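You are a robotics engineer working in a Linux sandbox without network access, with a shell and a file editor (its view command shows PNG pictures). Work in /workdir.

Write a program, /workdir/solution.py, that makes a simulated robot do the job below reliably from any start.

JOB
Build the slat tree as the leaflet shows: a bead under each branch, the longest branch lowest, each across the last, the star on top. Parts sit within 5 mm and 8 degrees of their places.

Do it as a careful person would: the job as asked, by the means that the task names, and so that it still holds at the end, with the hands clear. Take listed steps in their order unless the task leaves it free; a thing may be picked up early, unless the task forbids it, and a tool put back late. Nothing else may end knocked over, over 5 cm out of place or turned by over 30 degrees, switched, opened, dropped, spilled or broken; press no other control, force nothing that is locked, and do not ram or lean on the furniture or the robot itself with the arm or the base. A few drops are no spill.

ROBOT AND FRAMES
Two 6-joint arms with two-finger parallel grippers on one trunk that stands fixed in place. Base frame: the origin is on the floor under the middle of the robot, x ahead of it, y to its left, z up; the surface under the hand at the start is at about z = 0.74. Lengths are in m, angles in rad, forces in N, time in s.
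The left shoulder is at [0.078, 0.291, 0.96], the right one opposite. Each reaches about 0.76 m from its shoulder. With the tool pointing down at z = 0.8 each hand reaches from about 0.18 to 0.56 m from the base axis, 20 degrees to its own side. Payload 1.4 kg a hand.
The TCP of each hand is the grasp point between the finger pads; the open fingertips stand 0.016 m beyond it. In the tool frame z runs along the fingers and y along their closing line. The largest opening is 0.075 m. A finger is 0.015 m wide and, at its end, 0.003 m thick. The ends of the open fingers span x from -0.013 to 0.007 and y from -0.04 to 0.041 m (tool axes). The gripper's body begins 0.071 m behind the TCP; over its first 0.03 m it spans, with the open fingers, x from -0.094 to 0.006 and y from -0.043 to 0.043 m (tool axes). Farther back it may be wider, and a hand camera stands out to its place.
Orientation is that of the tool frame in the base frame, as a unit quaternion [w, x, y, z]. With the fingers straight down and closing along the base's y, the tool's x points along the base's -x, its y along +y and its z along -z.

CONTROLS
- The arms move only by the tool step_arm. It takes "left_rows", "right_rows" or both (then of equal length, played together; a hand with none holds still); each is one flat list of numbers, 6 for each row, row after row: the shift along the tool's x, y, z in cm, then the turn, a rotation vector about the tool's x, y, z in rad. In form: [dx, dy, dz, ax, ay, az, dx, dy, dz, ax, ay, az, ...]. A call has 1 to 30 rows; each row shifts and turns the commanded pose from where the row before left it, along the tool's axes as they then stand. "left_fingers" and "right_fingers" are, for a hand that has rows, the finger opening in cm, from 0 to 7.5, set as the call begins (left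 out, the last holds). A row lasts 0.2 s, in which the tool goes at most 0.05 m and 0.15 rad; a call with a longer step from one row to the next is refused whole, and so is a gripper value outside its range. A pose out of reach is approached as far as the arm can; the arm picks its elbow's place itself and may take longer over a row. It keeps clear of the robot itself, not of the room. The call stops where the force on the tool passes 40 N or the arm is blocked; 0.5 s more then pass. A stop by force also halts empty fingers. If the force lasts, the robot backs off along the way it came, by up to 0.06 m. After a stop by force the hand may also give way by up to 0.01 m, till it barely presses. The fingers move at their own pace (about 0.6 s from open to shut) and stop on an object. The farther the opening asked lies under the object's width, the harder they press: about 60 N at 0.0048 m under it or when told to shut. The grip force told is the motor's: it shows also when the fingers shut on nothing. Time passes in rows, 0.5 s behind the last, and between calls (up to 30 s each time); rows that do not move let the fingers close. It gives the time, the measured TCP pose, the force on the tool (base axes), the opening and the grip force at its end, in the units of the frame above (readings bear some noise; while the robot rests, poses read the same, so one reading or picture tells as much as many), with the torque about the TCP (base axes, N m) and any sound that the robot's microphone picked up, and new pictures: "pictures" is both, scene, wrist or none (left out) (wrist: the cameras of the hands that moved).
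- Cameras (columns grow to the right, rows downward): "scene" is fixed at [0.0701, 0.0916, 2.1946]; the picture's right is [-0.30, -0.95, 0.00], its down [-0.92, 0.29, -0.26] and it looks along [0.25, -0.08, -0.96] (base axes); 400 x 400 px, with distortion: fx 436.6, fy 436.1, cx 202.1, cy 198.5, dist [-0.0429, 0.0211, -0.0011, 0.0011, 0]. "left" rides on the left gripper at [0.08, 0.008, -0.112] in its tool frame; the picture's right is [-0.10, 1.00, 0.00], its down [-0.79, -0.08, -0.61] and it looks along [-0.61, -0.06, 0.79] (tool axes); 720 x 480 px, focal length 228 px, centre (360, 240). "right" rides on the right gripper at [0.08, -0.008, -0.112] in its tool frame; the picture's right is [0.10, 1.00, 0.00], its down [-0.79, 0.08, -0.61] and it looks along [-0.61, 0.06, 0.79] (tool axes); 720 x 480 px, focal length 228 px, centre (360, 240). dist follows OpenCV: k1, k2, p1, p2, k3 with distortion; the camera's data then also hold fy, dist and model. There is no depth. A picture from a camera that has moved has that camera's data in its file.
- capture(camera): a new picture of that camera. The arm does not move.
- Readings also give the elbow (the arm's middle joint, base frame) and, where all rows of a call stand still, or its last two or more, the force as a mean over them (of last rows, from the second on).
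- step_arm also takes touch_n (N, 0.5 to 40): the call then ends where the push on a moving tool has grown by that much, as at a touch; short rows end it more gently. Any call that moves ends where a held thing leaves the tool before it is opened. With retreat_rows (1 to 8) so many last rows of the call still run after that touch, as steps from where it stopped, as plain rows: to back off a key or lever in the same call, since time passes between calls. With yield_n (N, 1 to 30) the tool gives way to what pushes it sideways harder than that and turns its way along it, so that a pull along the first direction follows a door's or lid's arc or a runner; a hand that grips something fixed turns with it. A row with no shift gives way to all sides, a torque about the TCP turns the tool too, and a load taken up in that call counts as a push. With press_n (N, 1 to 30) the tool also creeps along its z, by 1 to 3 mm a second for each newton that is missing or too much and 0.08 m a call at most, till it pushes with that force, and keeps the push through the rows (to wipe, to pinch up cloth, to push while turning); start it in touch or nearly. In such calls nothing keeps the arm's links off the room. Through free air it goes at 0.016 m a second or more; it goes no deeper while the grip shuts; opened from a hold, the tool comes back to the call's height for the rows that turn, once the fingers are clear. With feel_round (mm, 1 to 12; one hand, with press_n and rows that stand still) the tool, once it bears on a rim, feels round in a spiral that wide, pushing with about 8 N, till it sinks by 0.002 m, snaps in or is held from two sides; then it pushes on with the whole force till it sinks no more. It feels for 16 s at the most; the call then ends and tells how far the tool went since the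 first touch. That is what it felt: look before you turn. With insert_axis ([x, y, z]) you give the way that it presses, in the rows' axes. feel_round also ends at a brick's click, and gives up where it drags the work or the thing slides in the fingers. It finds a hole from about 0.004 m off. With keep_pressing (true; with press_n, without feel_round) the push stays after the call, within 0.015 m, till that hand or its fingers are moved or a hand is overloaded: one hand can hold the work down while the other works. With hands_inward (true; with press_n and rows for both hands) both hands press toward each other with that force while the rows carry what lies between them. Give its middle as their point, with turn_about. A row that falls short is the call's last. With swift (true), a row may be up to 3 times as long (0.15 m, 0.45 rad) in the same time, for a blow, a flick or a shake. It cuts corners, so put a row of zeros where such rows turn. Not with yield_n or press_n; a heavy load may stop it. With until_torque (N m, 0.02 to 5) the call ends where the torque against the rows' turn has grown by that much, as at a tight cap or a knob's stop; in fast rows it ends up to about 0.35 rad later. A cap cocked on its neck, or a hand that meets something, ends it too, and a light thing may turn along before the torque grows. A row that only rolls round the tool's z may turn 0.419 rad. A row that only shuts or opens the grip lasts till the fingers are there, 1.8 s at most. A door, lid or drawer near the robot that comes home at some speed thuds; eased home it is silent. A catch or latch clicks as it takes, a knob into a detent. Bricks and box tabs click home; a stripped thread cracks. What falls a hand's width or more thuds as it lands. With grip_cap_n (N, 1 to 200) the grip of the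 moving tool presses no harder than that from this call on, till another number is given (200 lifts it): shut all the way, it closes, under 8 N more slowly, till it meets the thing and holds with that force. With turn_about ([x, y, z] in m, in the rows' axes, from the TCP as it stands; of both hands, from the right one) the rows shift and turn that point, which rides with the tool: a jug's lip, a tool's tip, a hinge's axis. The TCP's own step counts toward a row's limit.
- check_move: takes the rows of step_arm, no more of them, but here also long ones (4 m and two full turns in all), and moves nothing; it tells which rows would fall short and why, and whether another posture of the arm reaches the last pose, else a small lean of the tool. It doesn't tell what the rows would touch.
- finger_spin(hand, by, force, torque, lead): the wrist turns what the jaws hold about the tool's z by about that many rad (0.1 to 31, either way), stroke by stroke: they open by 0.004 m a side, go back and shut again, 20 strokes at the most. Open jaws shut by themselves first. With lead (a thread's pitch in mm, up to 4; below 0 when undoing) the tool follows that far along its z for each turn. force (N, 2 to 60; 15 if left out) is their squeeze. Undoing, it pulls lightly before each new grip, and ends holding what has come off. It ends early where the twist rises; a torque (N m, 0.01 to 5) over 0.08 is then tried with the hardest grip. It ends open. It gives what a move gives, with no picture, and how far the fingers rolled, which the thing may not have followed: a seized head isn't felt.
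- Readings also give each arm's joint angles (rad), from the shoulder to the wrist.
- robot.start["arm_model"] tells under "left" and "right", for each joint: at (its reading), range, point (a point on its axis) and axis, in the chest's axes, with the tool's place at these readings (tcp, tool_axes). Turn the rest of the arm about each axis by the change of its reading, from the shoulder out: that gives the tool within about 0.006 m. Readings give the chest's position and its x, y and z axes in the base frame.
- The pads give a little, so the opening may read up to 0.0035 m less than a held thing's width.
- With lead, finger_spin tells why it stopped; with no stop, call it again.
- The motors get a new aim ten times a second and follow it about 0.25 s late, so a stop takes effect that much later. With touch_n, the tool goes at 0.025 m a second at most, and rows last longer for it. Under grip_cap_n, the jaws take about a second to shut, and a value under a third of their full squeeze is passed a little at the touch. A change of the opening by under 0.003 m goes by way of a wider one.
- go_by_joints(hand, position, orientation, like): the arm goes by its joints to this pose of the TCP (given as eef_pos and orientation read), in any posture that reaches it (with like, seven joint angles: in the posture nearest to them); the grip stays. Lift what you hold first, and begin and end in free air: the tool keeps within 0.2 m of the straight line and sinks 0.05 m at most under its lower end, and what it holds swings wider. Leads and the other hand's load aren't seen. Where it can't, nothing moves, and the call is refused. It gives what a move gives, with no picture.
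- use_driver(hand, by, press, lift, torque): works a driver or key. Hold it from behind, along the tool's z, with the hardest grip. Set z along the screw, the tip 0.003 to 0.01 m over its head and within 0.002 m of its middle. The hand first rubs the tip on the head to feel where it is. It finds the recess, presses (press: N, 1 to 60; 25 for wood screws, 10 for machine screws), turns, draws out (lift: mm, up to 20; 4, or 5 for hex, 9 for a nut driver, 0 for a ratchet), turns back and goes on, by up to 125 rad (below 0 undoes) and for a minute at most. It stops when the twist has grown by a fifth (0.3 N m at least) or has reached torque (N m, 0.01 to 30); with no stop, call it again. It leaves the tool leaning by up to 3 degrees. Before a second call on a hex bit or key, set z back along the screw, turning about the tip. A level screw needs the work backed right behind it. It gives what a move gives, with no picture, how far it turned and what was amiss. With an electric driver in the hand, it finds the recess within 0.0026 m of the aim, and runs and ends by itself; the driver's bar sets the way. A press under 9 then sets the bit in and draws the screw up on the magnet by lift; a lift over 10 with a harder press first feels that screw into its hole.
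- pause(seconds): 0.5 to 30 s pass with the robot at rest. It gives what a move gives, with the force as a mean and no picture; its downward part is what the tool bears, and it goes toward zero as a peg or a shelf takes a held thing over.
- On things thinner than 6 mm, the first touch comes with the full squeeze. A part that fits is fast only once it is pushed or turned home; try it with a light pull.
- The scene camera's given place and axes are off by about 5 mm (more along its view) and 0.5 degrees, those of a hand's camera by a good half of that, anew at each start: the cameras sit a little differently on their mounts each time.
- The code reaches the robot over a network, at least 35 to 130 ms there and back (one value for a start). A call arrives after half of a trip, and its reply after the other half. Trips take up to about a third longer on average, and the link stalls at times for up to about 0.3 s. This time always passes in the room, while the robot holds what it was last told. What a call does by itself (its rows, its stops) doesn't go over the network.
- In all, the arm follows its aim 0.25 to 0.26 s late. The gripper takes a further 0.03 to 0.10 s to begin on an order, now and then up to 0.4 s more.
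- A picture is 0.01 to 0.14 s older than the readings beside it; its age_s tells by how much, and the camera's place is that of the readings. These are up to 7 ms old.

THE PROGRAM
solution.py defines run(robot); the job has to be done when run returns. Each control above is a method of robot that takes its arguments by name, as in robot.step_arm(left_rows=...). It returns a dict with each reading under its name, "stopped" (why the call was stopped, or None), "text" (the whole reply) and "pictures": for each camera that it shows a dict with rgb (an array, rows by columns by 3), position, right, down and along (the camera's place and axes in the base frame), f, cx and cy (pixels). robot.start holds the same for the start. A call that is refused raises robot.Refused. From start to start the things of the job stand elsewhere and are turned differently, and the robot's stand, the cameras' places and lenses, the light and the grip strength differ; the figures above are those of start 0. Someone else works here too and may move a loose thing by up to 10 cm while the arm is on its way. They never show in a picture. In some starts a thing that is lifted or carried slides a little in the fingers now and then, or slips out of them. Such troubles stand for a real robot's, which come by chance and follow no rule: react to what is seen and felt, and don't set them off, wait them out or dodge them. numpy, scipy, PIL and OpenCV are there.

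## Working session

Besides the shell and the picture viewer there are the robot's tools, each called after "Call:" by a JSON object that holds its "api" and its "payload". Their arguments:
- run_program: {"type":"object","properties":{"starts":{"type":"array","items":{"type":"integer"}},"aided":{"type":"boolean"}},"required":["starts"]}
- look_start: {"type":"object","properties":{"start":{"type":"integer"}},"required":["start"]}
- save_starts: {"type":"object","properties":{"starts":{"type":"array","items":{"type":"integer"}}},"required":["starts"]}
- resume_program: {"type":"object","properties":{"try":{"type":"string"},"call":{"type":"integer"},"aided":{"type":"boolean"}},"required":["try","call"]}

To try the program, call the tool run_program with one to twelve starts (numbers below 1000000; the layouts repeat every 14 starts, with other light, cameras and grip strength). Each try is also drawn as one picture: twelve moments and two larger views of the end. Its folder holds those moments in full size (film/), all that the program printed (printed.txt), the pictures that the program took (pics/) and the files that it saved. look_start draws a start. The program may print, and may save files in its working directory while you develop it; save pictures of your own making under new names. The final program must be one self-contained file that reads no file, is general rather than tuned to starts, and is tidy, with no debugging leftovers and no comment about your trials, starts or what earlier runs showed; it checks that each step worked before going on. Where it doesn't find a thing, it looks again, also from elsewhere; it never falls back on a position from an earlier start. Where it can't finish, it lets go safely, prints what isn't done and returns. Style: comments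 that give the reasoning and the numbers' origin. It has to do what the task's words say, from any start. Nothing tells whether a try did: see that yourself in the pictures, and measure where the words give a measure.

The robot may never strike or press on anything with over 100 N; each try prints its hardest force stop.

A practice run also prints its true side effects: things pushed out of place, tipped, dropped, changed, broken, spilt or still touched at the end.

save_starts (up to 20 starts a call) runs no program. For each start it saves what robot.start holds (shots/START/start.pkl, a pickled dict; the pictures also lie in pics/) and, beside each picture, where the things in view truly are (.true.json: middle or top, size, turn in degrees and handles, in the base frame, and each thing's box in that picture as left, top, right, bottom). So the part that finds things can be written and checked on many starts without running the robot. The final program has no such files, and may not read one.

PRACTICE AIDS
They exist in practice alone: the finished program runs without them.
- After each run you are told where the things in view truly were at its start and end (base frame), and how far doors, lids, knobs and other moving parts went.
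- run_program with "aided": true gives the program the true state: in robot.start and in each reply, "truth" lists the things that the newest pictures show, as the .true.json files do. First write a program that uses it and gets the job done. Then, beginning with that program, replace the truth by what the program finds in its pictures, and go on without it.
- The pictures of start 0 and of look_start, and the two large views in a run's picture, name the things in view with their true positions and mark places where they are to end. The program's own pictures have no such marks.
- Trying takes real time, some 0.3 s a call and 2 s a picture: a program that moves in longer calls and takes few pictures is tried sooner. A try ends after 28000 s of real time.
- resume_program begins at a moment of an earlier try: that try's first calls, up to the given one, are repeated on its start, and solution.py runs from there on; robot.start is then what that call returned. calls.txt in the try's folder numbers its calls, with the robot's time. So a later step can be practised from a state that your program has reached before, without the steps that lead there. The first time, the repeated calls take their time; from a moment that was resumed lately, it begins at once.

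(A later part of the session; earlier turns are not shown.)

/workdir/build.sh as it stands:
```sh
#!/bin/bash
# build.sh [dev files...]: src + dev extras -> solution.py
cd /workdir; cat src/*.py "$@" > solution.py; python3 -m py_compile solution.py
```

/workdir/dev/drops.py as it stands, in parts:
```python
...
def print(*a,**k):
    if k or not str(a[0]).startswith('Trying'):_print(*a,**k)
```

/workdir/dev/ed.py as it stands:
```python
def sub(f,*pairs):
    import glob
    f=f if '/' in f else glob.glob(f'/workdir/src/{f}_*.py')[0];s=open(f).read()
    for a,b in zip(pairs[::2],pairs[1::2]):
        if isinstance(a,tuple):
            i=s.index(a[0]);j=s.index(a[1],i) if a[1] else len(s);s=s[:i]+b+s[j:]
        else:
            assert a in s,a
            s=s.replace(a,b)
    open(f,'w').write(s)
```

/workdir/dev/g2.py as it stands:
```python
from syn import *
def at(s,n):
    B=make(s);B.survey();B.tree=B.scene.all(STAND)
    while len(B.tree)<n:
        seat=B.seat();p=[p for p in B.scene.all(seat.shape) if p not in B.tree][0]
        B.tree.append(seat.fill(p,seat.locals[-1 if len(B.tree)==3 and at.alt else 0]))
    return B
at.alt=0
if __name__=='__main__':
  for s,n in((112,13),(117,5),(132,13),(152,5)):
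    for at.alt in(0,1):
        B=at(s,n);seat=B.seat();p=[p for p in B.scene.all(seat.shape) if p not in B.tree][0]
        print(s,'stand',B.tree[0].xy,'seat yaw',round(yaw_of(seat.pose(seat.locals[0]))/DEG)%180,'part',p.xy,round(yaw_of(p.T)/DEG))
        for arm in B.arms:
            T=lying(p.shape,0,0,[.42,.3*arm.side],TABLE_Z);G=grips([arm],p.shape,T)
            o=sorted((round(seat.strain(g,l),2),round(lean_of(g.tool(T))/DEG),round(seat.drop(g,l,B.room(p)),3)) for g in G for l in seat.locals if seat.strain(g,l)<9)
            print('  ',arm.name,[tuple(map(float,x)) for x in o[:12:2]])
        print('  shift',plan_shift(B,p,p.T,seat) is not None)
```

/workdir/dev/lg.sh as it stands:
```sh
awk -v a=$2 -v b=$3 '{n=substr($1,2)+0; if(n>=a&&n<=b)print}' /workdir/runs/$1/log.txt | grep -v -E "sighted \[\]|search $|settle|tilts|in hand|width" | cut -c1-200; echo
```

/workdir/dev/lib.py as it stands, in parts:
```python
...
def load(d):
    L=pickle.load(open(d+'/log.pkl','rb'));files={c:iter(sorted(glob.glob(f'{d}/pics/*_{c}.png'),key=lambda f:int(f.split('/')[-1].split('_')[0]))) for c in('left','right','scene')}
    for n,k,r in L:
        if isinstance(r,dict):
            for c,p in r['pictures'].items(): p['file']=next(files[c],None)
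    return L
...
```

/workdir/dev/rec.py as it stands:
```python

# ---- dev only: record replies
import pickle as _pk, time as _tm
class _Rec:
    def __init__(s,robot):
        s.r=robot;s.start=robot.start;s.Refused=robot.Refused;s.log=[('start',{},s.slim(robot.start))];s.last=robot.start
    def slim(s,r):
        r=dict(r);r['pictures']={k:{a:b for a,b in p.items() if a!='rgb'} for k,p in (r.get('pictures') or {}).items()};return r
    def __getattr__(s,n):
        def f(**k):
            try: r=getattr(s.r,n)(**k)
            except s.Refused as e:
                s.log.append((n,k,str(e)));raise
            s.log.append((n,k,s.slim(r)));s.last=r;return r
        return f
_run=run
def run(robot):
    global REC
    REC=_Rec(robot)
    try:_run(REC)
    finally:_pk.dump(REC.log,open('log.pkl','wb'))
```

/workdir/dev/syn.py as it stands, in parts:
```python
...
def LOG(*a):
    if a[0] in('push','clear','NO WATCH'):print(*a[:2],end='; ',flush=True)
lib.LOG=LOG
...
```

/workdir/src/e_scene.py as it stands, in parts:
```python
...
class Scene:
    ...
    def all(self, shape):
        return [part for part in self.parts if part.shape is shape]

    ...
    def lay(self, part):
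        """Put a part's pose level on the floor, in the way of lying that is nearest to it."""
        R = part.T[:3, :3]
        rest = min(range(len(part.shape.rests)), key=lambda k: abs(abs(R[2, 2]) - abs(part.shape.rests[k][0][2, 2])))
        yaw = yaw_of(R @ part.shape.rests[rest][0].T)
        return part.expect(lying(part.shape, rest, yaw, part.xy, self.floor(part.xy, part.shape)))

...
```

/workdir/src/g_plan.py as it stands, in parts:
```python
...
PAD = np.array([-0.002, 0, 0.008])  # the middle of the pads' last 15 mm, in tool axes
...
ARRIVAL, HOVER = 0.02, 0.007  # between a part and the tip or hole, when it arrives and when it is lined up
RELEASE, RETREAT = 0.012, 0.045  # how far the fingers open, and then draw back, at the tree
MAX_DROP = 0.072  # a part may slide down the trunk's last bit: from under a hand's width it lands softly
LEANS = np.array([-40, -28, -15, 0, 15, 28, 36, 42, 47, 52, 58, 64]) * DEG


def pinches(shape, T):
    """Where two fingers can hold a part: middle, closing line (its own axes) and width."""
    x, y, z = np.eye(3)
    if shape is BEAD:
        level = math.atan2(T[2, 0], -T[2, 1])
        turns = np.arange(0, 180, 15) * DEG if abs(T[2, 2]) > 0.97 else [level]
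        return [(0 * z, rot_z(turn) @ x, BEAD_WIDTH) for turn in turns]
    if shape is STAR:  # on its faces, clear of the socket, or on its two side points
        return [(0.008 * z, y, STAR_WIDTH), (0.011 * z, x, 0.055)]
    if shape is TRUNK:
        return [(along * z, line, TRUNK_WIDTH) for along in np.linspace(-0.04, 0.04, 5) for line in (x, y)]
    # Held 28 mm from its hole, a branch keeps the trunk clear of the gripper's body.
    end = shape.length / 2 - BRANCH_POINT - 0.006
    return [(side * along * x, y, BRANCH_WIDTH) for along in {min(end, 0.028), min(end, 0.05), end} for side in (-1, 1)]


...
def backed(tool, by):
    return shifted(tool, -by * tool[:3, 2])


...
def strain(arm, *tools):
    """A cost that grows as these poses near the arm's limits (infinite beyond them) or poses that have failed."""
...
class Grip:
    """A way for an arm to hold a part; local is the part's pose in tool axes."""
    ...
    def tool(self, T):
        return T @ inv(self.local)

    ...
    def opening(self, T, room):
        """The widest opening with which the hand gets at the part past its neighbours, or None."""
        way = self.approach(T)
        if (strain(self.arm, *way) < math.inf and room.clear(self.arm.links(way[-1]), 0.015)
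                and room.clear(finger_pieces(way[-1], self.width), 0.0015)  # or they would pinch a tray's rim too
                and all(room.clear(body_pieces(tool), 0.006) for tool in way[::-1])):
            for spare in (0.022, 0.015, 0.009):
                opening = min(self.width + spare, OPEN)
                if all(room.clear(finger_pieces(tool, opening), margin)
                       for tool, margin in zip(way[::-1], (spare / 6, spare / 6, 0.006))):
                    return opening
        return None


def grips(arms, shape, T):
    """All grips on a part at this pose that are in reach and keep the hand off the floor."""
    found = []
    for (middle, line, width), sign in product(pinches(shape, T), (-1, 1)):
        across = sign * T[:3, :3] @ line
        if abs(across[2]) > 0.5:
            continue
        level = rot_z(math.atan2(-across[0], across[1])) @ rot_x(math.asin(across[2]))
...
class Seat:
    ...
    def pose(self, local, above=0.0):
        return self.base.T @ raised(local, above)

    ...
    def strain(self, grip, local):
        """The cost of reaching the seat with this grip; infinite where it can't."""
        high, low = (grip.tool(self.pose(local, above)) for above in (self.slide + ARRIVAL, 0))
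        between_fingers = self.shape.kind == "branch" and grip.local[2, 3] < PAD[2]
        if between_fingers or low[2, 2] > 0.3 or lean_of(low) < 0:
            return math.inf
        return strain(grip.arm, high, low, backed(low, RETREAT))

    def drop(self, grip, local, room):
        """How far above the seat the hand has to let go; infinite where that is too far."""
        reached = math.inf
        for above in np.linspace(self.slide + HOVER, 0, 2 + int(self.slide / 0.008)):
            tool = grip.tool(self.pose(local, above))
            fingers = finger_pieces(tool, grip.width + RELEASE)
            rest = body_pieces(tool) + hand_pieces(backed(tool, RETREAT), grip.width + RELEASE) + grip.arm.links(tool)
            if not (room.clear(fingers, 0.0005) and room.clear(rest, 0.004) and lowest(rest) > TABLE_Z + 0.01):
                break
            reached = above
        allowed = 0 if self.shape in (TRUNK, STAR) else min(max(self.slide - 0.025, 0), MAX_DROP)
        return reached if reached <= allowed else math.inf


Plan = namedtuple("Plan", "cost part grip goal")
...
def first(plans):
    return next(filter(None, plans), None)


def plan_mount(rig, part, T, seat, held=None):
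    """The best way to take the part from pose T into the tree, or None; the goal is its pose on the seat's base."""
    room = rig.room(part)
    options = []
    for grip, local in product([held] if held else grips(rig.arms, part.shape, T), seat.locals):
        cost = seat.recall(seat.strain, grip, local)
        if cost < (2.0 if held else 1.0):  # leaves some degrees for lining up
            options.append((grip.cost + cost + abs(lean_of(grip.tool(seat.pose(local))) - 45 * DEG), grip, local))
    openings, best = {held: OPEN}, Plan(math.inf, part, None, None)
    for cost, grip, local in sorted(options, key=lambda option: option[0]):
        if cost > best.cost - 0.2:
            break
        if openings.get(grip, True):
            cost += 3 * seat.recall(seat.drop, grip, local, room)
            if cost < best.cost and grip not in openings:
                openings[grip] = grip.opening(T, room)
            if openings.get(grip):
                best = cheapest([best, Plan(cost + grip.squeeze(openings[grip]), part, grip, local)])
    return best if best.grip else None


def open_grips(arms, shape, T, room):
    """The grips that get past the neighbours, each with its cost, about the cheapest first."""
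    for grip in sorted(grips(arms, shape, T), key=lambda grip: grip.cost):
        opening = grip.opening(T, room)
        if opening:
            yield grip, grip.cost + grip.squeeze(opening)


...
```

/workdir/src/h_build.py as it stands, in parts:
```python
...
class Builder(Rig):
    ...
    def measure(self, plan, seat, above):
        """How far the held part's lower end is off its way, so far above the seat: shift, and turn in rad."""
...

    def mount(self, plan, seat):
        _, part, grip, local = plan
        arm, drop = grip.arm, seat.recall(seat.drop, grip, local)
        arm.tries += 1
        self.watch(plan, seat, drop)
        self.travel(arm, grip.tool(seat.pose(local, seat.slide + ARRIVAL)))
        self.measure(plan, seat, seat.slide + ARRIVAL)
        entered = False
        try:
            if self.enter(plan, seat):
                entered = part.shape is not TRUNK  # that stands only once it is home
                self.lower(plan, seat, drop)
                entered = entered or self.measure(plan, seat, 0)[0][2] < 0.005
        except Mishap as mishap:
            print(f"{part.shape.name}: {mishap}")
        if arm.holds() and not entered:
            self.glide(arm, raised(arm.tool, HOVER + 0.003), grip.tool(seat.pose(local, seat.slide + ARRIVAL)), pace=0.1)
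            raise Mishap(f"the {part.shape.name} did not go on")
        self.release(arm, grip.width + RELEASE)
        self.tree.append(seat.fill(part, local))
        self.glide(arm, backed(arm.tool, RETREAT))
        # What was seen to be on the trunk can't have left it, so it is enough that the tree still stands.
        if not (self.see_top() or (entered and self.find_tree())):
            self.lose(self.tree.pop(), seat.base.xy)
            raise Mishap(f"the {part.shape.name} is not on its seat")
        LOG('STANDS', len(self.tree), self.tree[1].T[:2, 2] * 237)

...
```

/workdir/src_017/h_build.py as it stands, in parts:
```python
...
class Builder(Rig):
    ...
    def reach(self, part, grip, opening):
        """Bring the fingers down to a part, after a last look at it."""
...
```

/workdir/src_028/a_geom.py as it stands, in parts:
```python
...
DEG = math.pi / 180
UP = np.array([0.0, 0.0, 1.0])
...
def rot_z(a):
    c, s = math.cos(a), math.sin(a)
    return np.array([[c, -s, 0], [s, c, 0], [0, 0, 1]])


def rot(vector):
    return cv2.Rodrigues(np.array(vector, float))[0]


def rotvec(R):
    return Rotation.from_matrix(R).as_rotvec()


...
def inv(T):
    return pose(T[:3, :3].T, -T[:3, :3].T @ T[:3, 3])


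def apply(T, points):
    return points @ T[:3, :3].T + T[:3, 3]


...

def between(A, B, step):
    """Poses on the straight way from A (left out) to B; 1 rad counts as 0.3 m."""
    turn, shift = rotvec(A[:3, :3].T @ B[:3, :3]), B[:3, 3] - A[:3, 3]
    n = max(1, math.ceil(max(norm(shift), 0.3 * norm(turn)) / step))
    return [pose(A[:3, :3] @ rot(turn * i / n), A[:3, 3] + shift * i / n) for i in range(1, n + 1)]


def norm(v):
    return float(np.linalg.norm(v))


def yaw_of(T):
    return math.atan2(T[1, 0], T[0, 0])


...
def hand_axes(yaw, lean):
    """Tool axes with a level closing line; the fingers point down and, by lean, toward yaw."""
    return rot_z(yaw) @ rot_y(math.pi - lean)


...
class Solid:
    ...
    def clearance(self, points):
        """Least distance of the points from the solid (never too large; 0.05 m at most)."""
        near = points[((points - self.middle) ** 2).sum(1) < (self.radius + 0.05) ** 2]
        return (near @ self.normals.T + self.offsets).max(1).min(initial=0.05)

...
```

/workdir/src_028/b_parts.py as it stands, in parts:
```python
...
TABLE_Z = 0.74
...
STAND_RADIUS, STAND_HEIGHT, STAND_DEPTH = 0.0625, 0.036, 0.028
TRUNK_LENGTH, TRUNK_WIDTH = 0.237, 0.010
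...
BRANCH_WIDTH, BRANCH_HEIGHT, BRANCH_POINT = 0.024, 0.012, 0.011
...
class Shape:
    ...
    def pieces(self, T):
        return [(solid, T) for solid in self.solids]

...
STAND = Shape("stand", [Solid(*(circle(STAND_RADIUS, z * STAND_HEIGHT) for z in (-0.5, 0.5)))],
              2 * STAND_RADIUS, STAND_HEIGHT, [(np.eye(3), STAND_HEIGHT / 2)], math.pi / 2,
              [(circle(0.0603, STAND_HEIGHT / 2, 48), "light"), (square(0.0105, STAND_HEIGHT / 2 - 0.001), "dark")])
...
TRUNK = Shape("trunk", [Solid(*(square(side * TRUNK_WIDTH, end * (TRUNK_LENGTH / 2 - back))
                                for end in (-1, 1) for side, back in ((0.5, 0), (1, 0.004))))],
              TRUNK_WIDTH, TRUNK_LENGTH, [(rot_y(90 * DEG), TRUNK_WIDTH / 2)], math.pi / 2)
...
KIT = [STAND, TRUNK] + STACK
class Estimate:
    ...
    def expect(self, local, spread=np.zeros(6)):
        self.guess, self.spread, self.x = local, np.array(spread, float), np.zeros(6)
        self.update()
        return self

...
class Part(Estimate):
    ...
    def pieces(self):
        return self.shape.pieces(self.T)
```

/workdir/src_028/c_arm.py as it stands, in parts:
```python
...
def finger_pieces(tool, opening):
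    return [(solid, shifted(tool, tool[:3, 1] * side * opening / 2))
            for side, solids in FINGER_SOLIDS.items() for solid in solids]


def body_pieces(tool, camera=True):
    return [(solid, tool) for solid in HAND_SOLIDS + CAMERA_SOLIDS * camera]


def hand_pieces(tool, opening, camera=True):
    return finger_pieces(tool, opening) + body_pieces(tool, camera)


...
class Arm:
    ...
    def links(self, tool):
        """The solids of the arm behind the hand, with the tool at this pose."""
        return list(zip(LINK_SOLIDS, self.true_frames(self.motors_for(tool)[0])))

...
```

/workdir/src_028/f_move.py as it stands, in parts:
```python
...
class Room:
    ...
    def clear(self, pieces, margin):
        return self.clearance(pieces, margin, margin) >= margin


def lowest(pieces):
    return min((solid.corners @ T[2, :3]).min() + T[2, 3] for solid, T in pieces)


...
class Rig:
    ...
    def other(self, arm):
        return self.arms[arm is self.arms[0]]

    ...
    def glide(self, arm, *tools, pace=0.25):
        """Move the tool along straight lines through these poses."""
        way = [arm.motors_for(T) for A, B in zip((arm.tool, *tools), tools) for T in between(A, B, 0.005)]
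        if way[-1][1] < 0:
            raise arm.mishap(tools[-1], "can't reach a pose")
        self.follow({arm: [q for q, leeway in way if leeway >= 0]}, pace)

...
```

```bash
cd /workdir; cp -r src src_e16; cd dev; cat > e17.py <<'E'
from ed import sub
sub('g','''                    return opening
        return None


def grips''','''                    return opening
        return None

    def can_leave(self, tool, room):
        """Whether the hand has room to open at this pose in the tree, and to draw back."""
        rest = body_pieces(tool) + hand_pieces(backed(tool, RETREAT), self.width + RELEASE) + self.arm.links(tool)
        return (room.clear(finger_pieces(tool, self.width + RELEASE), 0.0005)
                and room.clear(rest, 0.004) and lowest(rest) > TABLE_Z + 0.01)


def grips''',
('            tool = grip.tool(self.pose(local, above))\n            fingers','                break\n            reached'),'''            if not grip.can_leave(grip.tool(self.pose(local, above)), room):
''',
'def open_grips(','''def threading_strain(arms, T):
    """The cost of bringing branches in the usual grip, both ways round, over the trunk of a stand at this pose."""
    tip = apply(T, (STAND_HEIGHT / 2 - STAND_DEPTH + TRUNK_LENGTH + ARRIVAL + BRANCH_HEIGHT) * UP)
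    yaws = yaw_of(T) + np.arange(4) * math.pi / 2
    tools = [pose(hand_axes(yaw, USUAL_LEAN), tip - (OFF_HOLE + PAD[2]) * rot_z(yaw)[:, 0]) for yaw in yaws]
    return max(min(strain(arm, tool) for arm, tool in product(arms, tools[way::2])) for way in (0, 1))


def plan_stand(rig, stand, arm):
    """Where branches would be hard to thread: a turn and shift of the stand, by the trunk in this hand; or None."""
    T, room = stand.T, rig.room(stand)
    grip, gap = Grip(arm, STAND, inv(arm.tool) @ T, TRUNK_WIDTH), room.clearance(stand.pieces()) - 0.002
    worth, options = threading_strain(rig.arms, T) - 0.1, []
    for turn, x, y in product(np.linspace(-48, 48, 9) * DEG, np.linspace(-0.1, 0, 6), np.linspace(-0.06, 0.06, 7)):
        goal, effort = pose(rot_z(turn) @ T[:3, :3], T[:3, 3] + [x, y, 0]), 0.4 * abs(turn) + 6 * math.hypot(x, y)
        if effort < worth:
            options.append(Plan(effort + threading_strain(rig.arms, goal), stand, grip, goal))
    return first(plan for plan in sorted(options, key=lambda plan: plan.cost) if plan.cost < worth and all(
        strain(arm, grip.tool(S), backed(grip.tool(S), RETREAT)) < 1 and grip.can_leave(grip.tool(S), room)
        and room.clear(STAND.pieces(S), gap) for S in between(T, plan.goal, 0.015)))


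def open_grips(''',
'- 45 * DEG), grip, local))','- USUAL_LEAN), grip, local))',
'''    # Held 28 mm from its hole, a branch keeps the trunk clear of the gripper's body.
''','',
'min(end, 0.028)','min(end, OFF_HOLE)',
'58, 64]) * DEG\n','''58, 64]) * DEG
USUAL_LEAN, OFF_HOLE = 45 * DEG, 0.028  # held so, a branch keeps the trunk clear of the gripper's body
''')
sub('h','''                entered = entered or self.measure(plan, seat, 0)[0][2] < 0.005
''','''                entered = entered or self.measure(plan, seat, 0)[0][2] < 0.005
                if entered and part.shape is TRUNK:
                    self.move_stand(arm)
''',
'    def mount(self, plan, seat):','''    def move_stand(self, arm):
        """If need be, slide the stand by its trunk till both ways of the branches are in easy reach."""
        plan = plan_stand(self, self.tree[0], arm)
        if plan:
            _, stand, grip, goal = plan
            self.rest(self.other(arm))
            # Going a tenth too far and back takes up the trunk's play and leaves it unloaded.
            beyond = goal @ inv(stand.T) @ between(stand.T, goal, 1)[0]
            LOG('stand to', (goal - stand.T)[:3, 3] * 1e3, (yaw_of(goal) - yaw_of(stand.T)) / DEG, threading_strain(self.arms, stand.T), plan.cost)
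            try:
                self.glide(arm, grip.tool(partway(stand.T, goal, 1.1)), grip.tool(goal), pace=0.15)
            finally:
                self.scene.lay(stand.expect(arm.tool @ grip.local))
                LOG('stand moved', (arm.tool - grip.tool(goal))[:3, 3] * 1e3, arm.now.force)

    def mount(self, plan, seat):''',
'''            beyond = goal @ inv(stand.T) @ between(stand.T, goal, 1)[0]
''','')
sub('a',('def between(','def norm('),'''def partway(A, B, share):
    """The pose at this share of the straight way from A to B."""
    return pose(A[:3, :3] @ rot(share * rotvec(A[:3, :3].T @ B[:3, :3])), (A + share * (B - A))[:3, 3])


def between(A, B, step):
    """Poses on the straight way from A (left out) to B; 1 rad counts as 0.3 m."""
    n = max(1, math.ceil(max(norm((B - A)[:3, 3]), 0.3 * norm(rotvec(A[:3, :3].T @ B[:3, :3]))) / step))
    return [partway(A, B, i / n) for i in range(1, n + 1)]


''')
E
python3 e17.py; grep -n "def lay" -A12 ../src/e_scene.py
cat > g4.py <<'E'
from g2 import *
for s in range(14):
    B=at(112+s,2)
    c=[pickle.load(open(f'cal{l}.pkl','rb')) for l in range(14)]
    print(s,[round(float(threading_strain(B.arms,[T for k,T in x['parts'] if KIT[k] is STAND][0])),2) for x in c])
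E
python3 g4.py; sed -i "s/if a\[0\] in('push','clear','NO WATCH'):print(\*a\[:2\]/if a[0] in('push','clear','NO WATCH','stand to'):print(*a[:2+3*(a[0]=='stand to')]/" syn.py;  (python3 syn.py 112 117 >o1.txt 2>&1 & python3 syn.py 132 152 > o2.txt 2>&1; wait; cat o1.txt o2.txt | cut -c1-600)
```

```text
217:    def lay(self, part):
218-        """Put a part's pose level on the floor, in the way of lying that is nearest to it."""
219-        R = part.T[:3, :3]
220-        rest = min(range(len(part.shape.rests)), key=lambda k: abs(abs(R[2, 2]) - abs(part.shape.rests[k][0][2, 2])))
221-        yaw = yaw_of(R @ part.shape.rests[rest][0].T)
222-        return part.expect(lying(part.shape, rest, yaw, part.xy, self.floor(part.xy, part.shape)))
223-
224-    def ground(self, part):
225-        """Lay a part level, unless it stands 8 mm higher than that: then a rim or a part, 10 mm or more, props it up."""
226-        T, level = part.T, self.lay(part).T
227-        top, level_top = (apply(P, part.shape.corners)[:, 2].max() for P in (T, level))
228-        return part.expect(T if top > level_top + 0.008 else level)
229-
0 [0.86, 0.08, 0.21, 0.11, 0.08, 0.12, 0.15, 0.19, 0.12, 0.35, 0.16, 0.14, 0.21, 0.17]
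1 [0.88, 0.08, 0.21, 0.11, 0.08, 0.12, 0.15, 0.19, 0.12, 0.35, 0.16, 0.13, 0.21, 0.17]
2 [0.91, 0.08, 0.21, 0.11, 0.08, 0.12, 0.15, 0.19, 0.12, 0.35, 0.16, 0.14, 0.22, 0.17]
3 [1.31, 0.08, 0.23, 0.11, 0.08, 0.13, 0.16, 0.19, 0.13, 0.41, 0.18, 0.14, 0.23, 0.18]
4 [0.88, 0.08, 0.21, 0.11, 0.08, 0.12, 0.15, 0.19, 0.12, 0.35, 0.16, 0.14, 0.21, 0.17]
5 [0.93, 0.09, 0.21, 0.11, 0.09, 0.16, 0.15, 0.19, 0.21, 0.36, 0.18, 0.16, 0.67, 0.17]
6 [0.86, 0.08, 0.21, 0.11, 0.08, 0.12, 0.15, 0.19, 0.12, 0.35, 0.16, 0.13, 0.21, 0.17]
7 [0.95, 0.08, 0.21, 0.12, 0.08, 0.13, 0.15, 0.19, 0.13, 0.35, 0.18, 0.14, 0.22, 0.18]
8 [inf, 0.08, 0.27, 0.12, 0.08, 0.13, 0.18, 0.19, 0.13, 0.61, 0.17, 0.14, 0.3, 0.2]
9 [1.62, 0.08, 0.23, 0.12, 0.08, 0.12, 0.16, 0.19, 0.12, 0.42, 0.16, 0.13, 0.24, 0.18]
10 [0.94, 0.08, 0.21, 0.11, 0.08, 0.12, 0.15, 0.19, 0.12, 0.36, 0.16, 0.13, 0.22, 0.17]
11 [0.9, 0.08, 0.21, 0.11, 0.08, 0.13, 0.15, 0.19, 0.13, 0.35, 0.17, 0.14, 0.21, 0.17]
12 [inf, 0.08, 0.25, 0.12, 0.08, 0.12, 0.21, 0.19, 0.12, 0.61, 0.16, 0.14, 0.37, 0.24]
13 [inf, 0.08, 0.36, 0.13, 0.09, 0.14, 0.24, 0.19, 0.16, inf, 0.25, 0.15, 0.48, 0.27]
112: stand to [0. 0. 0.] 24.0 inf 0.41081686786725885; push 92 mm branch; TREE 17 39s 
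117: stand to [0. 0. 0.] 24.0 inf 0.4199901863159178; push 114 mm branch; push 70 mm branch; push 48 mm branch; TREE 17 30s 
132: stand to [-20. -20.   0.] -12.0 inf 0.5094392266921008; TREE 17 36s 
152: stand to [0. 0. 0.] -36.0 inf 0.39712046871862194; push 48 mm branch; TREE 17 29s 
```

```bash
cd /workdir/dev; python3 - <<'E'
from ed import sub
sub('g','threading_strain(rig.arms, T) - 0.1, []','threading_strain(rig.arms, T) - 0.2, []')
E
cat > force.py <<'E'

# ---- dev only: force a big move of the stand
_ts,_ps=threading_strain,plan_stand
def plan_stand(rig,stand,arm):
    global threading_strain
    T0=stand.T
    if norm(stand.xy-[.518,.029])>.02:
        threading_strain=lambda arms,T:max(0,3*(.8-abs(math.remainder(yaw_of(T)-yaw_of(T0),6.283))))+max(0,30*(.08-norm((T-T0)[:3,3])))
    return _ps(rig,stand,arm)
_step0=Builder.step
def _sstep(s):
    if len(s.tree)==6:raise RuntimeError('short')
    return _step0(s)
Builder.step=_sstep
E
cd ..; ./build.sh dev/dbg.py dev/force.py dev/rec.py
```

```text
(no output)
```

Call:
{"api": "run_program", "payload": {"starts": [0,14,12,6,9,10], "aided": true}}

```text
start 0: the program ran to its end; ended at 444 s after 215 calls; force stops 0; side effects: none; picture: runs/029_start0/film.png
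truly, at the start (base frame, m): log slice stand middle [0.518, 0.029, 0.758], turned -176.0 degrees; square tree trunk middle [0.435, -0.256, 0.749], turned -87.0 degrees; tree bead middle [0.292, -0.122, 0.748], turned 94.0 degrees; tree branch middle [0.377, 0.33, 0.75], turned -86.0 degrees; tree bead middle [0.311, 0.038, 0.748], turned 173.0 degrees; tree branch middle [0.519, 0.144, 0.746], turned 177.0 degrees; tree bead middle [0.333, -0.324, 0.752], turned -24.0 degrees; tree branch middle [0.269, 0.272, 0.75], turned -86.0 degrees; tree bead middle [0.348, -0.029, 0.748], turned -113.0 degrees; tree branch middle [0.671, 0.334, 0.746], turned -55.0 degrees; tree bead middle [0.355, -0.147, 0.748], turned -111.0 degrees; tree branch middle [0.251, 0.049, 0.746], turned -113.0 degrees; tree bead middle [0.35, -0.382, 0.752], turned 177.0 degrees; tree branch middle [0.301, 0.394, 0.75], turned 43.0 degrees; tree bead middle [0.55, -0.412, 0.752], turned -91.0 degrees; tree branch middle [0.329, 0.487, 0.746], turned -63.0 degrees
truly, at the end (base frame, m): log slice stand middle [0.52, 0.029, 0.758], turned -168.0 degrees; square tree trunk middle [0.519, 0.03, 0.867], turned -77.0 degrees; tree bead middle [0.292, -0.122, 0.748], turned 94.0 degrees; tree branch middle [0.519, 0.029, 0.798], turned -167.0 degrees; tree bead middle [0.311, 0.038, 0.748], turned 173.0 degrees; tree branch middle [0.52, 0.03, 0.826], turned 104.0 degrees; tree bead middle [0.333, -0.324, 0.752], turned -24.0 degrees; tree branch middle [0.269, 0.272, 0.75], turned -86.0 degrees; tree bead middle [0.52, 0.028, 0.784], turned -70.0 degrees; tree branch middle [0.671, 0.334, 0.746], turned -55.0 degrees; tree bead middle [0.519, 0.029, 0.812], turned -120.0 degrees; tree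 branch middle [0.251, 0.049, 0.746], turned -113.0 degrees; tree bead middle [0.35, -0.382, 0.752], turned 177.0 degrees; tree branch middle [0.301, 0.394, 0.75], turned 43.0 degrees; tree bead middle [0.55, -0.412, 0.752], turned -91.0 degrees; tree branch middle [0.329, 0.487, 0.746], turned -63.0 degrees
Trying again: the trunk is no longer where it was
Giving up: RuntimeError('short')
Not mounted: bead, 136 mm branch, bead, 114 mm branch, bead, 92 mm branch, bead, 70 mm branch, bead, 48 mm branch, star

start 14: the program ran to its end; ended at 450 s after 221 calls; force stops 0; side effects: none; picture: runs/029_start14/film.png
truly, at the start (base frame, m): log slice stand middle [0.518, 0.029, 0.758], turned -176.0 degrees; square tree trunk middle [0.435, -0.256, 0.749], turned -87.0 degrees; tree bead middle [0.292, -0.122, 0.748], turned 94.0 degrees; tree branch middle [0.377, 0.33, 0.75], turned -86.0 degrees; tree bead middle [0.311, 0.038, 0.748], turned 173.0 degrees; tree branch middle [0.519, 0.144, 0.746], turned 177.0 degrees; tree bead middle [0.333, -0.324, 0.752], turned -24.0 degrees; tree branch middle [0.269, 0.272, 0.75], turned -86.0 degrees; tree bead middle [0.348, -0.029, 0.748], turned -113.0 degrees; tree branch middle [0.671, 0.334, 0.746], turned -55.0 degrees; tree bead middle [0.355, -0.147, 0.748], turned -111.0 degrees; tree branch middle [0.251, 0.049, 0.746], turned -113.0 degrees; tree bead middle [0.35, -0.382, 0.752], turned 177.0 degrees; tree branch middle [0.301, 0.394, 0.75], turned 43.0 degrees; tree bead middle [0.55, -0.412, 0.752], turned -91.0 degrees; tree branch middle [0.329, 0.487, 0.746], turned -63.0 degrees
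truly, at the end (base frame, m): log slice stand middle [0.524, 0.032, 0.758], turned -155.0 degrees; square tree trunk middle [0.523, 0.031, 0.867], turned -64.0 degrees; tree bead middle [0.292, -0.122, 0.748], turned 94.0 degrees; tree branch middle [0.523, 0.031, 0.798], turned -154.0 degrees; tree bead middle [0.311, 0.038, 0.748], turned 173.0 degrees; tree branch middle [0.523, 0.031, 0.826], turned 117.0 degrees; tree bead middle [0.333, -0.324, 0.752], turned -24.0 degrees; tree branch middle [0.269, 0.272, 0.75], turned -86.0 degrees; tree bead middle [0.524, 0.032, 0.784], turned 20.0 degrees; tree branch middle [0.671, 0.334, 0.746], turned -55.0 degrees; tree bead middle [0.523, 0.032, 0.812], turned -63.0 degrees; tree branch middle [0.251, 0.049, 0.746], turned -113.0 degrees; tree bead middle [0.35, -0.382, 0.752], turned 177.0 degrees; tree branch middle [0.301, 0.394, 0.75], turned 43.0 degrees; tree bead middle [0.55, -0.412, 0.752], turned -91.0 degrees; tree branch middle [0.329, 0.487, 0.746], turned -63.0 degrees
Trying again: the trunk is no longer where it was
Giving up: RuntimeError('short')
Not mounted: bead, 136 mm branch, bead, 114 mm branch, bead, 92 mm branch, bead, 70 mm branch, bead, 48 mm branch, star

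start 12: the program ran to its end; ended at 597 s after 289 calls; force stops 0; side effects: none; picture: runs/029_start12/film.png
truly, at the start (base frame, m): log slice stand middle [0.548, 0.033, 0.758], turned -61.0 degrees; square tree trunk middle [0.517, -0.315, 0.749], turned -83.0 degrees; tree bead middle [0.605, -0.376, 0.752], turned 1.0 degrees; tree branch middle [0.495, 0.285, 0.75], turned -90.0 degrees; tree bead middle [0.478, -0.178, 0.748], turned -127.0 degrees; tree branch middle [0.607, 0.325, 0.75], turned -90.0 degrees; tree bead middle [0.391, -0.392, 0.752], turned 174.0 degrees; tree branch middle [0.375, 0.268, 0.75], turned -94.0 degrees; tree bead middle [0.387, -0.103, 0.748], turned 92.0 degrees; tree branch middle [0.388, 0.118, 0.746], turned 157.0 degrees; tree bead middle [0.496, -0.09, 0.748], turned -27.0 degrees; tree branch middle [0.432, 0.008, 0.746], turned -86.0 degrees; tree bead middle [0.387, -0.18, 0.748], turned 28.0 degrees; tree branch middle [0.379, 0.486, 0.746], turned 144.0 degrees; tree bead middle [0.669, -0.101, 0.748], turned 13.0 degrees; tree branch middle [0.551, 0.22, 0.75], turned 169.0 degrees
truly, at the end (base frame, m): log slice stand middle [0.556, -0.003, 0.758], turned -109.0 degrees; square tree trunk middle [0.555, -0.003, 0.867], turned -108.0 degrees; tree bead middle [0.556, -0.003, 0.812], turned 49.0 degrees; tree branch middle [0.556, -0.003, 0.798], turned -19.0 degrees; tree bead middle [0.478, -0.178, 0.748], turned -127.0 degrees; tree branch middle [0.556, -0.003, 0.826], turned -108.0 degrees; tree bead middle [0.391, -0.392, 0.752], turned 174.0 degrees; tree branch middle [0.375, 0.268, 0.75], turned -94.0 degrees; tree bead middle [0.387, -0.103, 0.748], turned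 92.0 degrees; tree branch middle [0.388, 0.118, 0.746], turned 157.0 degrees; tree bead middle [0.556, -0.003, 0.784], turned 4.0 degrees; tree branch middle [0.432, 0.008, 0.746], turned -86.0 degrees; tree bead middle [0.387, -0.18, 0.748], turned 28.0 degrees; tree branch middle [0.379, 0.486, 0.746], turned 144.0 degrees; tree bead middle [0.669, -0.101, 0.748], turned 13.0 degrees; tree branch middle [0.551, 0.22, 0.75], turned 169.0 degrees
Trying again: the trunk did not go on
Trying again: the right hand stopped in row 9 (right hand): the held thing left the tool; the commanded pose is now the measured one
Trying again: the 158 mm branch has slipped out
Giving up: RuntimeError('short')
Not mounted: bead, 136 mm branch, bead, 114 mm branch, bead, 92 mm branch, bead, 70 mm branch, bead, 48 mm branch, star

start 6: the program ran to its end; ended at 508 s after 242 calls; force stops 0; side effects: none; picture: runs/029_start6/film.png
truly, at the start (base frame, m): log slice stand middle [0.483, -0.013, 0.758], turned -167.0 degrees; square tree trunk middle [0.388, -0.218, 0.749], turned -92.0 degrees; tree bead middle [0.345, -0.345, 0.752], turned -179.0 degrees; tree branch middle [0.391, 0.351, 0.75], turned -86.0 degrees; tree bead middle [0.27, -0.378, 0.752], turned -85.0 degrees; tree branch middle [0.694, 0.408, 0.746], turned -122.0 degrees; tree bead middle [0.413, -0.339, 0.752], turned -28.0 degrees; tree branch middle [0.282, 0.294, 0.75], turned -86.0 degrees; tree bead middle [0.313, -0.111, 0.748], turned -44.0 degrees; tree branch middle [0.335, 0.304, 0.75], turned -80.0 degrees; tree bead middle [0.269, 0.041, 0.748], turned -18.0 degrees; tree branch middle [0.334, 0.101, 0.746], turned -79.0 degrees; tree bead middle [0.601, -0.24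, 0.748], turned -33.0 degrees; tree branch middle [0.459, 0.266, 0.75], turned 59.0 degrees; tree bead middle [0.502, -0.435, 0.752], turned 26.0 degrees; tree branch middle [0.25, 0.114, 0.746], turned 7.0 degrees
truly, at the end (base frame, m): log slice stand middle [0.408, -0.013, 0.758], turned 143.0 degrees; square tree trunk middle [0.407, -0.012, 0.867], turned -126.0 degrees; tree bead middle [0.345, -0.345, 0.752], turned -179.0 degrees; tree branch middle [0.408, -0.013, 0.798], turned 144.0 degrees; tree bead middle [0.27, -0.378, 0.752], turned -85.0 degrees; tree branch middle [0.407, -0.012, 0.826], turned -124.0 degrees; tree bead middle [0.413, -0.339, 0.752], turned -28.0 degrees; tree branch middle [0.282, 0.294, 0.75], turned -86.0 degrees; tree bead middle [0.408, -0.013, 0.784], turned 164.0 degrees; tree branch middle [0.335, 0.304, 0.75], turned -80.0 degrees; tree bead middle [0.269, 0.041, 0.748], turned -18.0 degrees; tree branch middle [0.334, 0.101, 0.746], turned -79.0 degrees; tree branch middle [0.459, 0.266, 0.75], turned 59.0 degrees; tree bead middle [0.502, -0.435, 0.752], turned 26.0 degrees; tree branch middle [0.25, 0.114, 0.746], turned 7.0 degrees; tree top star middle [0.658, -0.278, 0.771], turned 61.0 degrees
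Giving up: RuntimeError('short')
Not mounted: bead, 136 mm branch, bead, 114 mm branch, bead, 92 mm branch, bead, 70 mm branch, bead, 48 mm branch, star

start 9: the program ran to its end; ended at 469 s after 221 calls; force stops 0; side effects: none; picture: runs/029_start9/film.png
truly, at the start (base frame, m): log slice stand middle [0.487, 0.0, 0.758], turned 91.0 degrees; square tree trunk middle [0.415, -0.2, 0.749], turned -90.0 degrees; tree bead middle [0.378, -0.463, 0.748], turned 25.0 degrees; tree branch middle [0.281, -0.039, 0.746], turned 85.0 degrees; tree bead middle [0.432, -0.116, 0.748], turned 148.0 degrees; tree branch middle [0.323, 0.339, 0.75], turned -92.0 degrees; tree bead middle [0.707, -0.339, 0.748], turned 6.0 degrees; tree branch middle [0.447, 0.392, 0.75], turned -90.0 degrees; tree bead middle [0.434, -0.469, 0.748], turned 55.0 degrees; tree bead middle [0.214, -0.332, 0.748], turned 113.0 degrees; tree branch middle [0.435, 0.527, 0.746], turned -4.0 degrees; tree bead middle [0.278, -0.488, 0.748], turned 80.0 degrees; tree branch middle [0.392, 0.116, 0.746], turned 131.0 degrees; tree bead middle [0.358, -0.001, 0.748], turned -126.0 degrees; tree branch middle [0.382, 0.385, 0.75], turned 155.0 degrees; tree top star middle [0.23, -0.245, 0.771], turned 1.0 degrees
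truly, at the end (base frame, m): log slice stand middle [0.491, 0.042, 0.758], turned 141.0 degrees; square tree trunk middle [0.491, 0.043, 0.866], turned -38.0 degrees; tree bead middle [0.378, -0.463, 0.748], turned 25.0 degrees; tree branch middle [0.491, 0.043, 0.798], turned 142.0 degrees; tree branch middle [0.491, 0.043, 0.826], turned -128.0 degrees; tree bead middle [0.707, -0.339, 0.748], turned 6.0 degrees; tree bead middle [0.434, -0.469, 0.748], turned 55.0 degrees; tree branch middle [0.219, 0.532, 0.746], turned 78.0 degrees; tree bead middle [0.214, -0.332, 0.748], turned 113.0 degrees; tree bead middle [0.278, -0.488, 0.748], turned 80.0 degrees; tree branch middle [0.392, 0.116, 0.746], turned 131.0 degrees; tree bead middle [0.491, 0.042, 0.784], turned -1.0 degrees; tree branch middle [0.382, 0.385, 0.75], turned 155.0 degrees; tree top star middle [0.23, -0.245, 0.771], turned 1.0 degrees; tree branch tray middle [0.395, 0.335, 0.747], turned -90.0 degrees; tree bead tray middle [0.415, -0.295, 0.747], turned -90.0 degrees
Giving up: RuntimeError('short')
Not mounted: bead, 136 mm branch, bead, 114 mm branch, bead, 92 mm branch, bead, 70 mm branch, bead, 48 mm branch, star

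start 10: the program ran to its end; ended at 538 s after 243 calls; force stops 0; side effects: none; picture: runs/029_start10/film.png
truly, at the start (base frame, m): log slice stand middle [0.44, 0.027, 0.758], turned -2.0 degrees; square tree trunk middle [0.545, -0.2, 0.749], turned -90.0 degrees; tree bead middle [0.457, -0.083, 0.748], turned 96.0 degrees; tree branch middle [0.56, 0.4, 0.75], turned -89.0 degrees; tree bead middle [0.515, -0.089, 0.748], turned -15.0 degrees; tree branch middle [0.368, 0.356, 0.746], turned -86.0 degrees; tree bead middle [0.492, -0.291, 0.752], turned 19.0 degrees; tree branch middle [0.462, 0.385, 0.75], turned 51.0 degrees; tree bead middle [0.601, -0.327, 0.752], turned 179.0 degrees; tree branch middle [0.647, 0.465, 0.75], turned 171.0 degrees; tree bead middle [0.365, -0.271, 0.748], turned -164.0 degrees; tree branch middle [0.655, 0.127, 0.746], turned -61.0 degrees; tree bead middle [0.502, -0.398, 0.752], turned 167.0 degrees; tree branch middle [0.572, 0.167, 0.746], turned -2.0 degrees; tree bead middle [0.629, -0.278, 0.752], turned 101.0 degrees; tree branch middle [0.455, 0.144, 0.746], turned -177.0 degrees
truly, at the end (base frame, m): log slice stand middle [0.364, 0.023, 0.758], turned -52.0 degrees; square tree trunk middle [0.364, 0.023, 0.866], turned -142.0 degrees; tree bead middle [0.364, 0.023, 0.784], turned -130.0 degrees; tree branch middle [0.363, 0.023, 0.798], turned 128.0 degrees; tree bead middle [0.363, 0.023, 0.812], turned 28.0 degrees; tree branch middle [0.364, 0.023, 0.826], turned -142.0 degrees; tree bead middle [0.492, -0.291, 0.752], turned 19.0 degrees; tree branch middle [0.462, 0.386, 0.75], turned 51.0 degrees; tree bead middle [0.601, -0.327, 0.752], turned 179.0 degrees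; tree branch middle [0.646, 0.466, 0.75], turned 171.0 degrees; tree bead middle [0.365, -0.271, 0.748], turned -164.0 degrees; tree branch middle [0.655, 0.127, 0.746], turned -61.0 degrees; tree bead middle [0.502, -0.398, 0.752], turned 167.0 degrees; tree branch middle [0.572, 0.167, 0.746], turned -2.0 degrees; tree bead middle [0.629, -0.278, 0.752], turned 101.0 degrees; tree branch middle [0.455, 0.144, 0.746], turned -177.0 degrees
Giving up: RuntimeError('short')
Not mounted: bead, 136 mm branch, bead, 114 mm branch, bead, 92 mm branch, bead, 70 mm branch, bead, 48 mm branch, star
```

```bash
cd /workdir/runs; for s in 0 14 12 6 9 10; do echo == $s; grep -E -A3 "stand to" 029_start$s/log.txt | cut -c1-230; grep -E "MISHAP|HEARD|STANDS" 029_start$s/log.txt | cut -c1-150 | tr '\n' ';'; echo; done; bash ../dev/lg.sh 029_start12 30 75
```

```text
== 0
[60 21s] stand to [0. 0. 0.] 12.0 1.0956 0.2916
[61 21s] stand moved [-1.02  2.57  0.83] [ 3.3  2.2 -0.3]
[64 21s] tree stand 0.59/407 d[-3.2  0.   1.3] tilt 0.0/0 yaw 15.7/-168 z0.758 | trunk 0.97/316 d[-1.9  0.6  0.2] tilt 0.5/0 yaw 15.7/-77 z0.867
[64 21s] STANDS 2 [0.41 1.86]
[33 19s] MISHAP the trunk is no longer where it was;[64 21s] STANDS 2 [0.41 1.86];[115 38s] STANDS 3 [-2.03 -4.48];[150 40s] STANDS 4 [0.25 0.32];[181 43s] STANDS 5 [-0.9  -0.12];[213 45s] STANDS 6 [-1.96  2.27];
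== 14
[59 22s] stand to [0. 0. 0.] 24.0 2.3606 0.3015
[61 22s] stand moved [-0.78  4.45  1.7 ] [-1.2 -2.5 -1.9]
[64 22s] tree stand 0.60/428 d[-2.8 -1.6  1.9] tilt 0.1/0 yaw 28.2/-155 z0.758 | trunk 0.94/305 d[-1.7 -1.2  2. ] tilt 0.1/0 yaw 28.2/-64 z0.866
[64 22s] STANDS 2 [ 0.48 -0.03]
[33 19s] MISHAP the trunk is no longer where it was;[64 22s] STANDS 2 [ 0.48 -0.03];[116 39s] STANDS 3 [-0.12 -0.86];[152 41s] STANDS 4 [-0.34  0.84];[182 43s] STANDS 5 [-4.01  0.23];[219 45s] STANDS 6 [-2.52 -1.37];
== 12
[87 23s] stand to [  0. -40.   0.] -48.0 4.8 1.7751
[90 23s] stand moved [ 2.52 -1.98  1.44] [ 4.1  6.5 -2. ]
[93 23s] tree stand 0.63/425 d[-4.2  1.9  0.7] tilt 0.1/0 yaw -17.9/-109 z0.758 | trunk 0.91/308 d[-2.8  1.1  0.5] tilt 0.3/0 yaw -17.9/-109 z0.866
[93 23s] STANDS 2 [ 0.74 -1.13]
[50 19s] MISHAP the trunk did not go on;[93 23s] STANDS 2 [ 0.74 -1.13];[141 32s] STANDS 3 [0.34 0.11];[172 33s] STANDS 4 [-1.01  0.03];[200 35s] STANDS 5 [-0.92  0.67];[243 42s] MISHAP the right hand stopped in row 9 (right hand): the held thing left the tool; the commanded pose is now the measured one;[244 42s] MISHAP the 158 mm branch has slipped out;[287 49s] STANDS 6 [-2.32  1.58];
== 6
[55 20s] stand to [-80.   0.   0.] -48.0 4.8 0.8151
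[58 20s] stand moved [3.83 0.9  4.51] [-0.4  8.8  3.7]
[61 20s] tree stand 0.73/436 d[-2.7  4.8  1.7] tilt 0.2/0 yaw -33.7/143 z0.758 | trunk 0.97/264 d[-1.7  3.3  1.2] tilt 1.2/1 yaw -33.7/-127 z0.867
[61 20s] STANDS 2 [-2.02 -4.75]
[61 20s] STANDS 2 [-2.02 -4.75];[113 39s] STANDS 3 [-0.62  0.37];[146 41s] STANDS 4 [-1.98  0.69];[174 44s] STANDS 5 [-2.77  1.66];[240 49s] STANDS 6 [-2.27  1.81];
== 9
[56 18s] stand to [ 0. 40.  0.] 48.0 4.8 1.7751
[59 18s] stand moved [0.08 2.24 3.06] [ 4.5  1.6 -5.4]
[62 18s] tree stand 0.70/372 d[-0.8  0.9  0.1] tilt 0.2/0 yaw 50.9/141 z0.758 | trunk 0.93/329 d[ 0.4 -0.5  0.3] tilt 0.1/0 yaw 50.9/-39 z0.866
[62 18s] STANDS 2 [-0.25  0.55]
[62 18s] STANDS 2 [-0.25  0.55];[113 41s] STANDS 3 [0.79 0.26];[148 43s] STANDS 4 [-0.53 -0.15];[183 46s] STANDS 5 [-1.38  0.67];[219 49s] STANDS 6 [-0.87  0.18];
== 10
[71 22s] stand to [-80.   0.   0.] -48.0 4.8 0.8151
[74 22s] stand moved [ 2.92 -3.99  2.11] [-3.7  5.   3.5]
[77 22s] tree stand 0.59/538 d[-1.8  1.5  0.4] tilt 0.1/0 yaw -49.5/-52 z0.758 | trunk 0.98/231 d[-1.1  1.1  0.9] tilt 0.1/0 yaw -49.5/-144 z0.866
[77 22s] STANDS 2 [ 0.06 -0.36]
[77 22s] STANDS 2 [ 0.06 -0.36];[126 50s] STANDS 3 [ 1.05 -1.33];[156 52s] STANDS 4 [ 0.2  -0.34];[184 54s] STANDS 5 [-0.14 -0.53];[241 61s] STANDS 6 [0.97 0.21];
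[30 18s] stand stand 0.00/0 d[-3.2  0.1  0. ] tilt 0.0/0 yaw 121.8/-61 z0.758
[30 18s] take trunk right 0.0 2.2606
[33 19s] before trunk 0.94/225 d[-0.1 -0.   0.4] tilt 90.0/90 yaw 6.7/-83 z0.749
[37 19s] held trunk 0.00/0 d[-0.6 -0.8  0.6] tilt 90.0/90 yaw -83.8/-83 z0.79
[37 19s] mount trunk 1.3914
[41 19s] tree stand 0.63/315 d[-0.8  2.4  0.7] tilt 0.1/0 yaw 31.8/-61 z0.758 | trunk 0.95/314 d[-1.  -0.7 -0.2] tilt 0.7/1 yaw 31.8/-58 z0.913
[41 19s] off 0.02 [-4.44 -5.03 -2.34] [-0.52  0.56 -0.03] [ 3.9  3.2 -1.1]
[43 19s] tree stand 0.65/314 d[-0.4  2.2  0.7] tilt 0.0/0 yaw 31.8/-61 z0.758 | trunk 0.95/327 d[-0.1  0.  -0. ] tilt 0.2/0 yaw 31.4/-58 z0.902
[43 19s] off 0.007 [ 0.1  -1.49 -0.21] [-0.17  0.06 -0.46] [-4.4 -4.6  3.6]
[45 19s] tree stand 0.63/314 d[-0.3  2.2  0.7] tilt 0.1/0 yaw 31.9/-61 z0.758 | trunk 0.95/336 d[-0.5  0.5 -0. ] tilt 0.1/0 yaw 31.6/-58 z0.903
[45 19s] off 0.007 [0.85 0.13 0.84] [-0.08 -0.05 -0.23] [-4.4 -3.   3.2]
[47 19s] tree stand 0.63/298 d[-0.8  1.2  0.5] tilt 0.0/0 yaw 31.9/-61 z0.758 | trunk 0.95/330 d[-0.7  0.4 -0.8] tilt 0.3/0 yaw 31.8/-58 z0.891
[47 19s] off -0.012 [0.64 0.19 7.19] [-0.03 -0.28 -0.08] [-1.9 -0.5  6.4]
[49 19s] tree stand 0.61/308 d[-0.9  1.2  0.6] tilt 0.0/0 yaw 31.8/-61 z0.758 | trunk 0.62/332 d[1.7 2.3 0.9] tilt 3.0/1 yaw 31.8/-58 z0.89
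[49 19s] off -0.028 [ 9.28  7.19 23.98] [ 1.98 -2.32 -0.03] [-2.3 -2.4  7.9]
[50 19s] MISHAP the trunk did not go on
[51 19s] held trunk 0.00/0 d[1.7 0.3 0.9] tilt 0.6/4 yaw 31.9/-58 z0.913
[55 20s] stand stand 0.00/0 d[-1.9  1.6  0. ] tilt 0.0/0 yaw 115.1/-61 z0.758
[57 20s] stand stand 0.00/0 d[-1.8  1.6  0. ] tilt 0.0/0 yaw 121.0/-61 z0.758
[59 20s] stand stand 0.00/0 d[-3.6 -0.7  0. ] tilt 0.0/0 yaw 122.2/-61 z0.758
[59 20s] put trunk 1.3031
[61 21s] held trunk 0.00/0 d[-0.3  0.8 -1.3] tilt 89.9/93 yaw 102.6/-91 z0.789
[67 21s] take trunk right -15.0 0.9177
[69 21s] before trunk 0.94/238 d[-0.1  0.1 -0. ] tilt 90.0/90 yaw -2.1/-92 z0.745
[73 21s] held trunk 0.00/0 d[ 0.6  0.1 -0.2] tilt 89.3/91 yaw 168.6/-92 z0.784
[73 21s] mount trunk 0.6623
```

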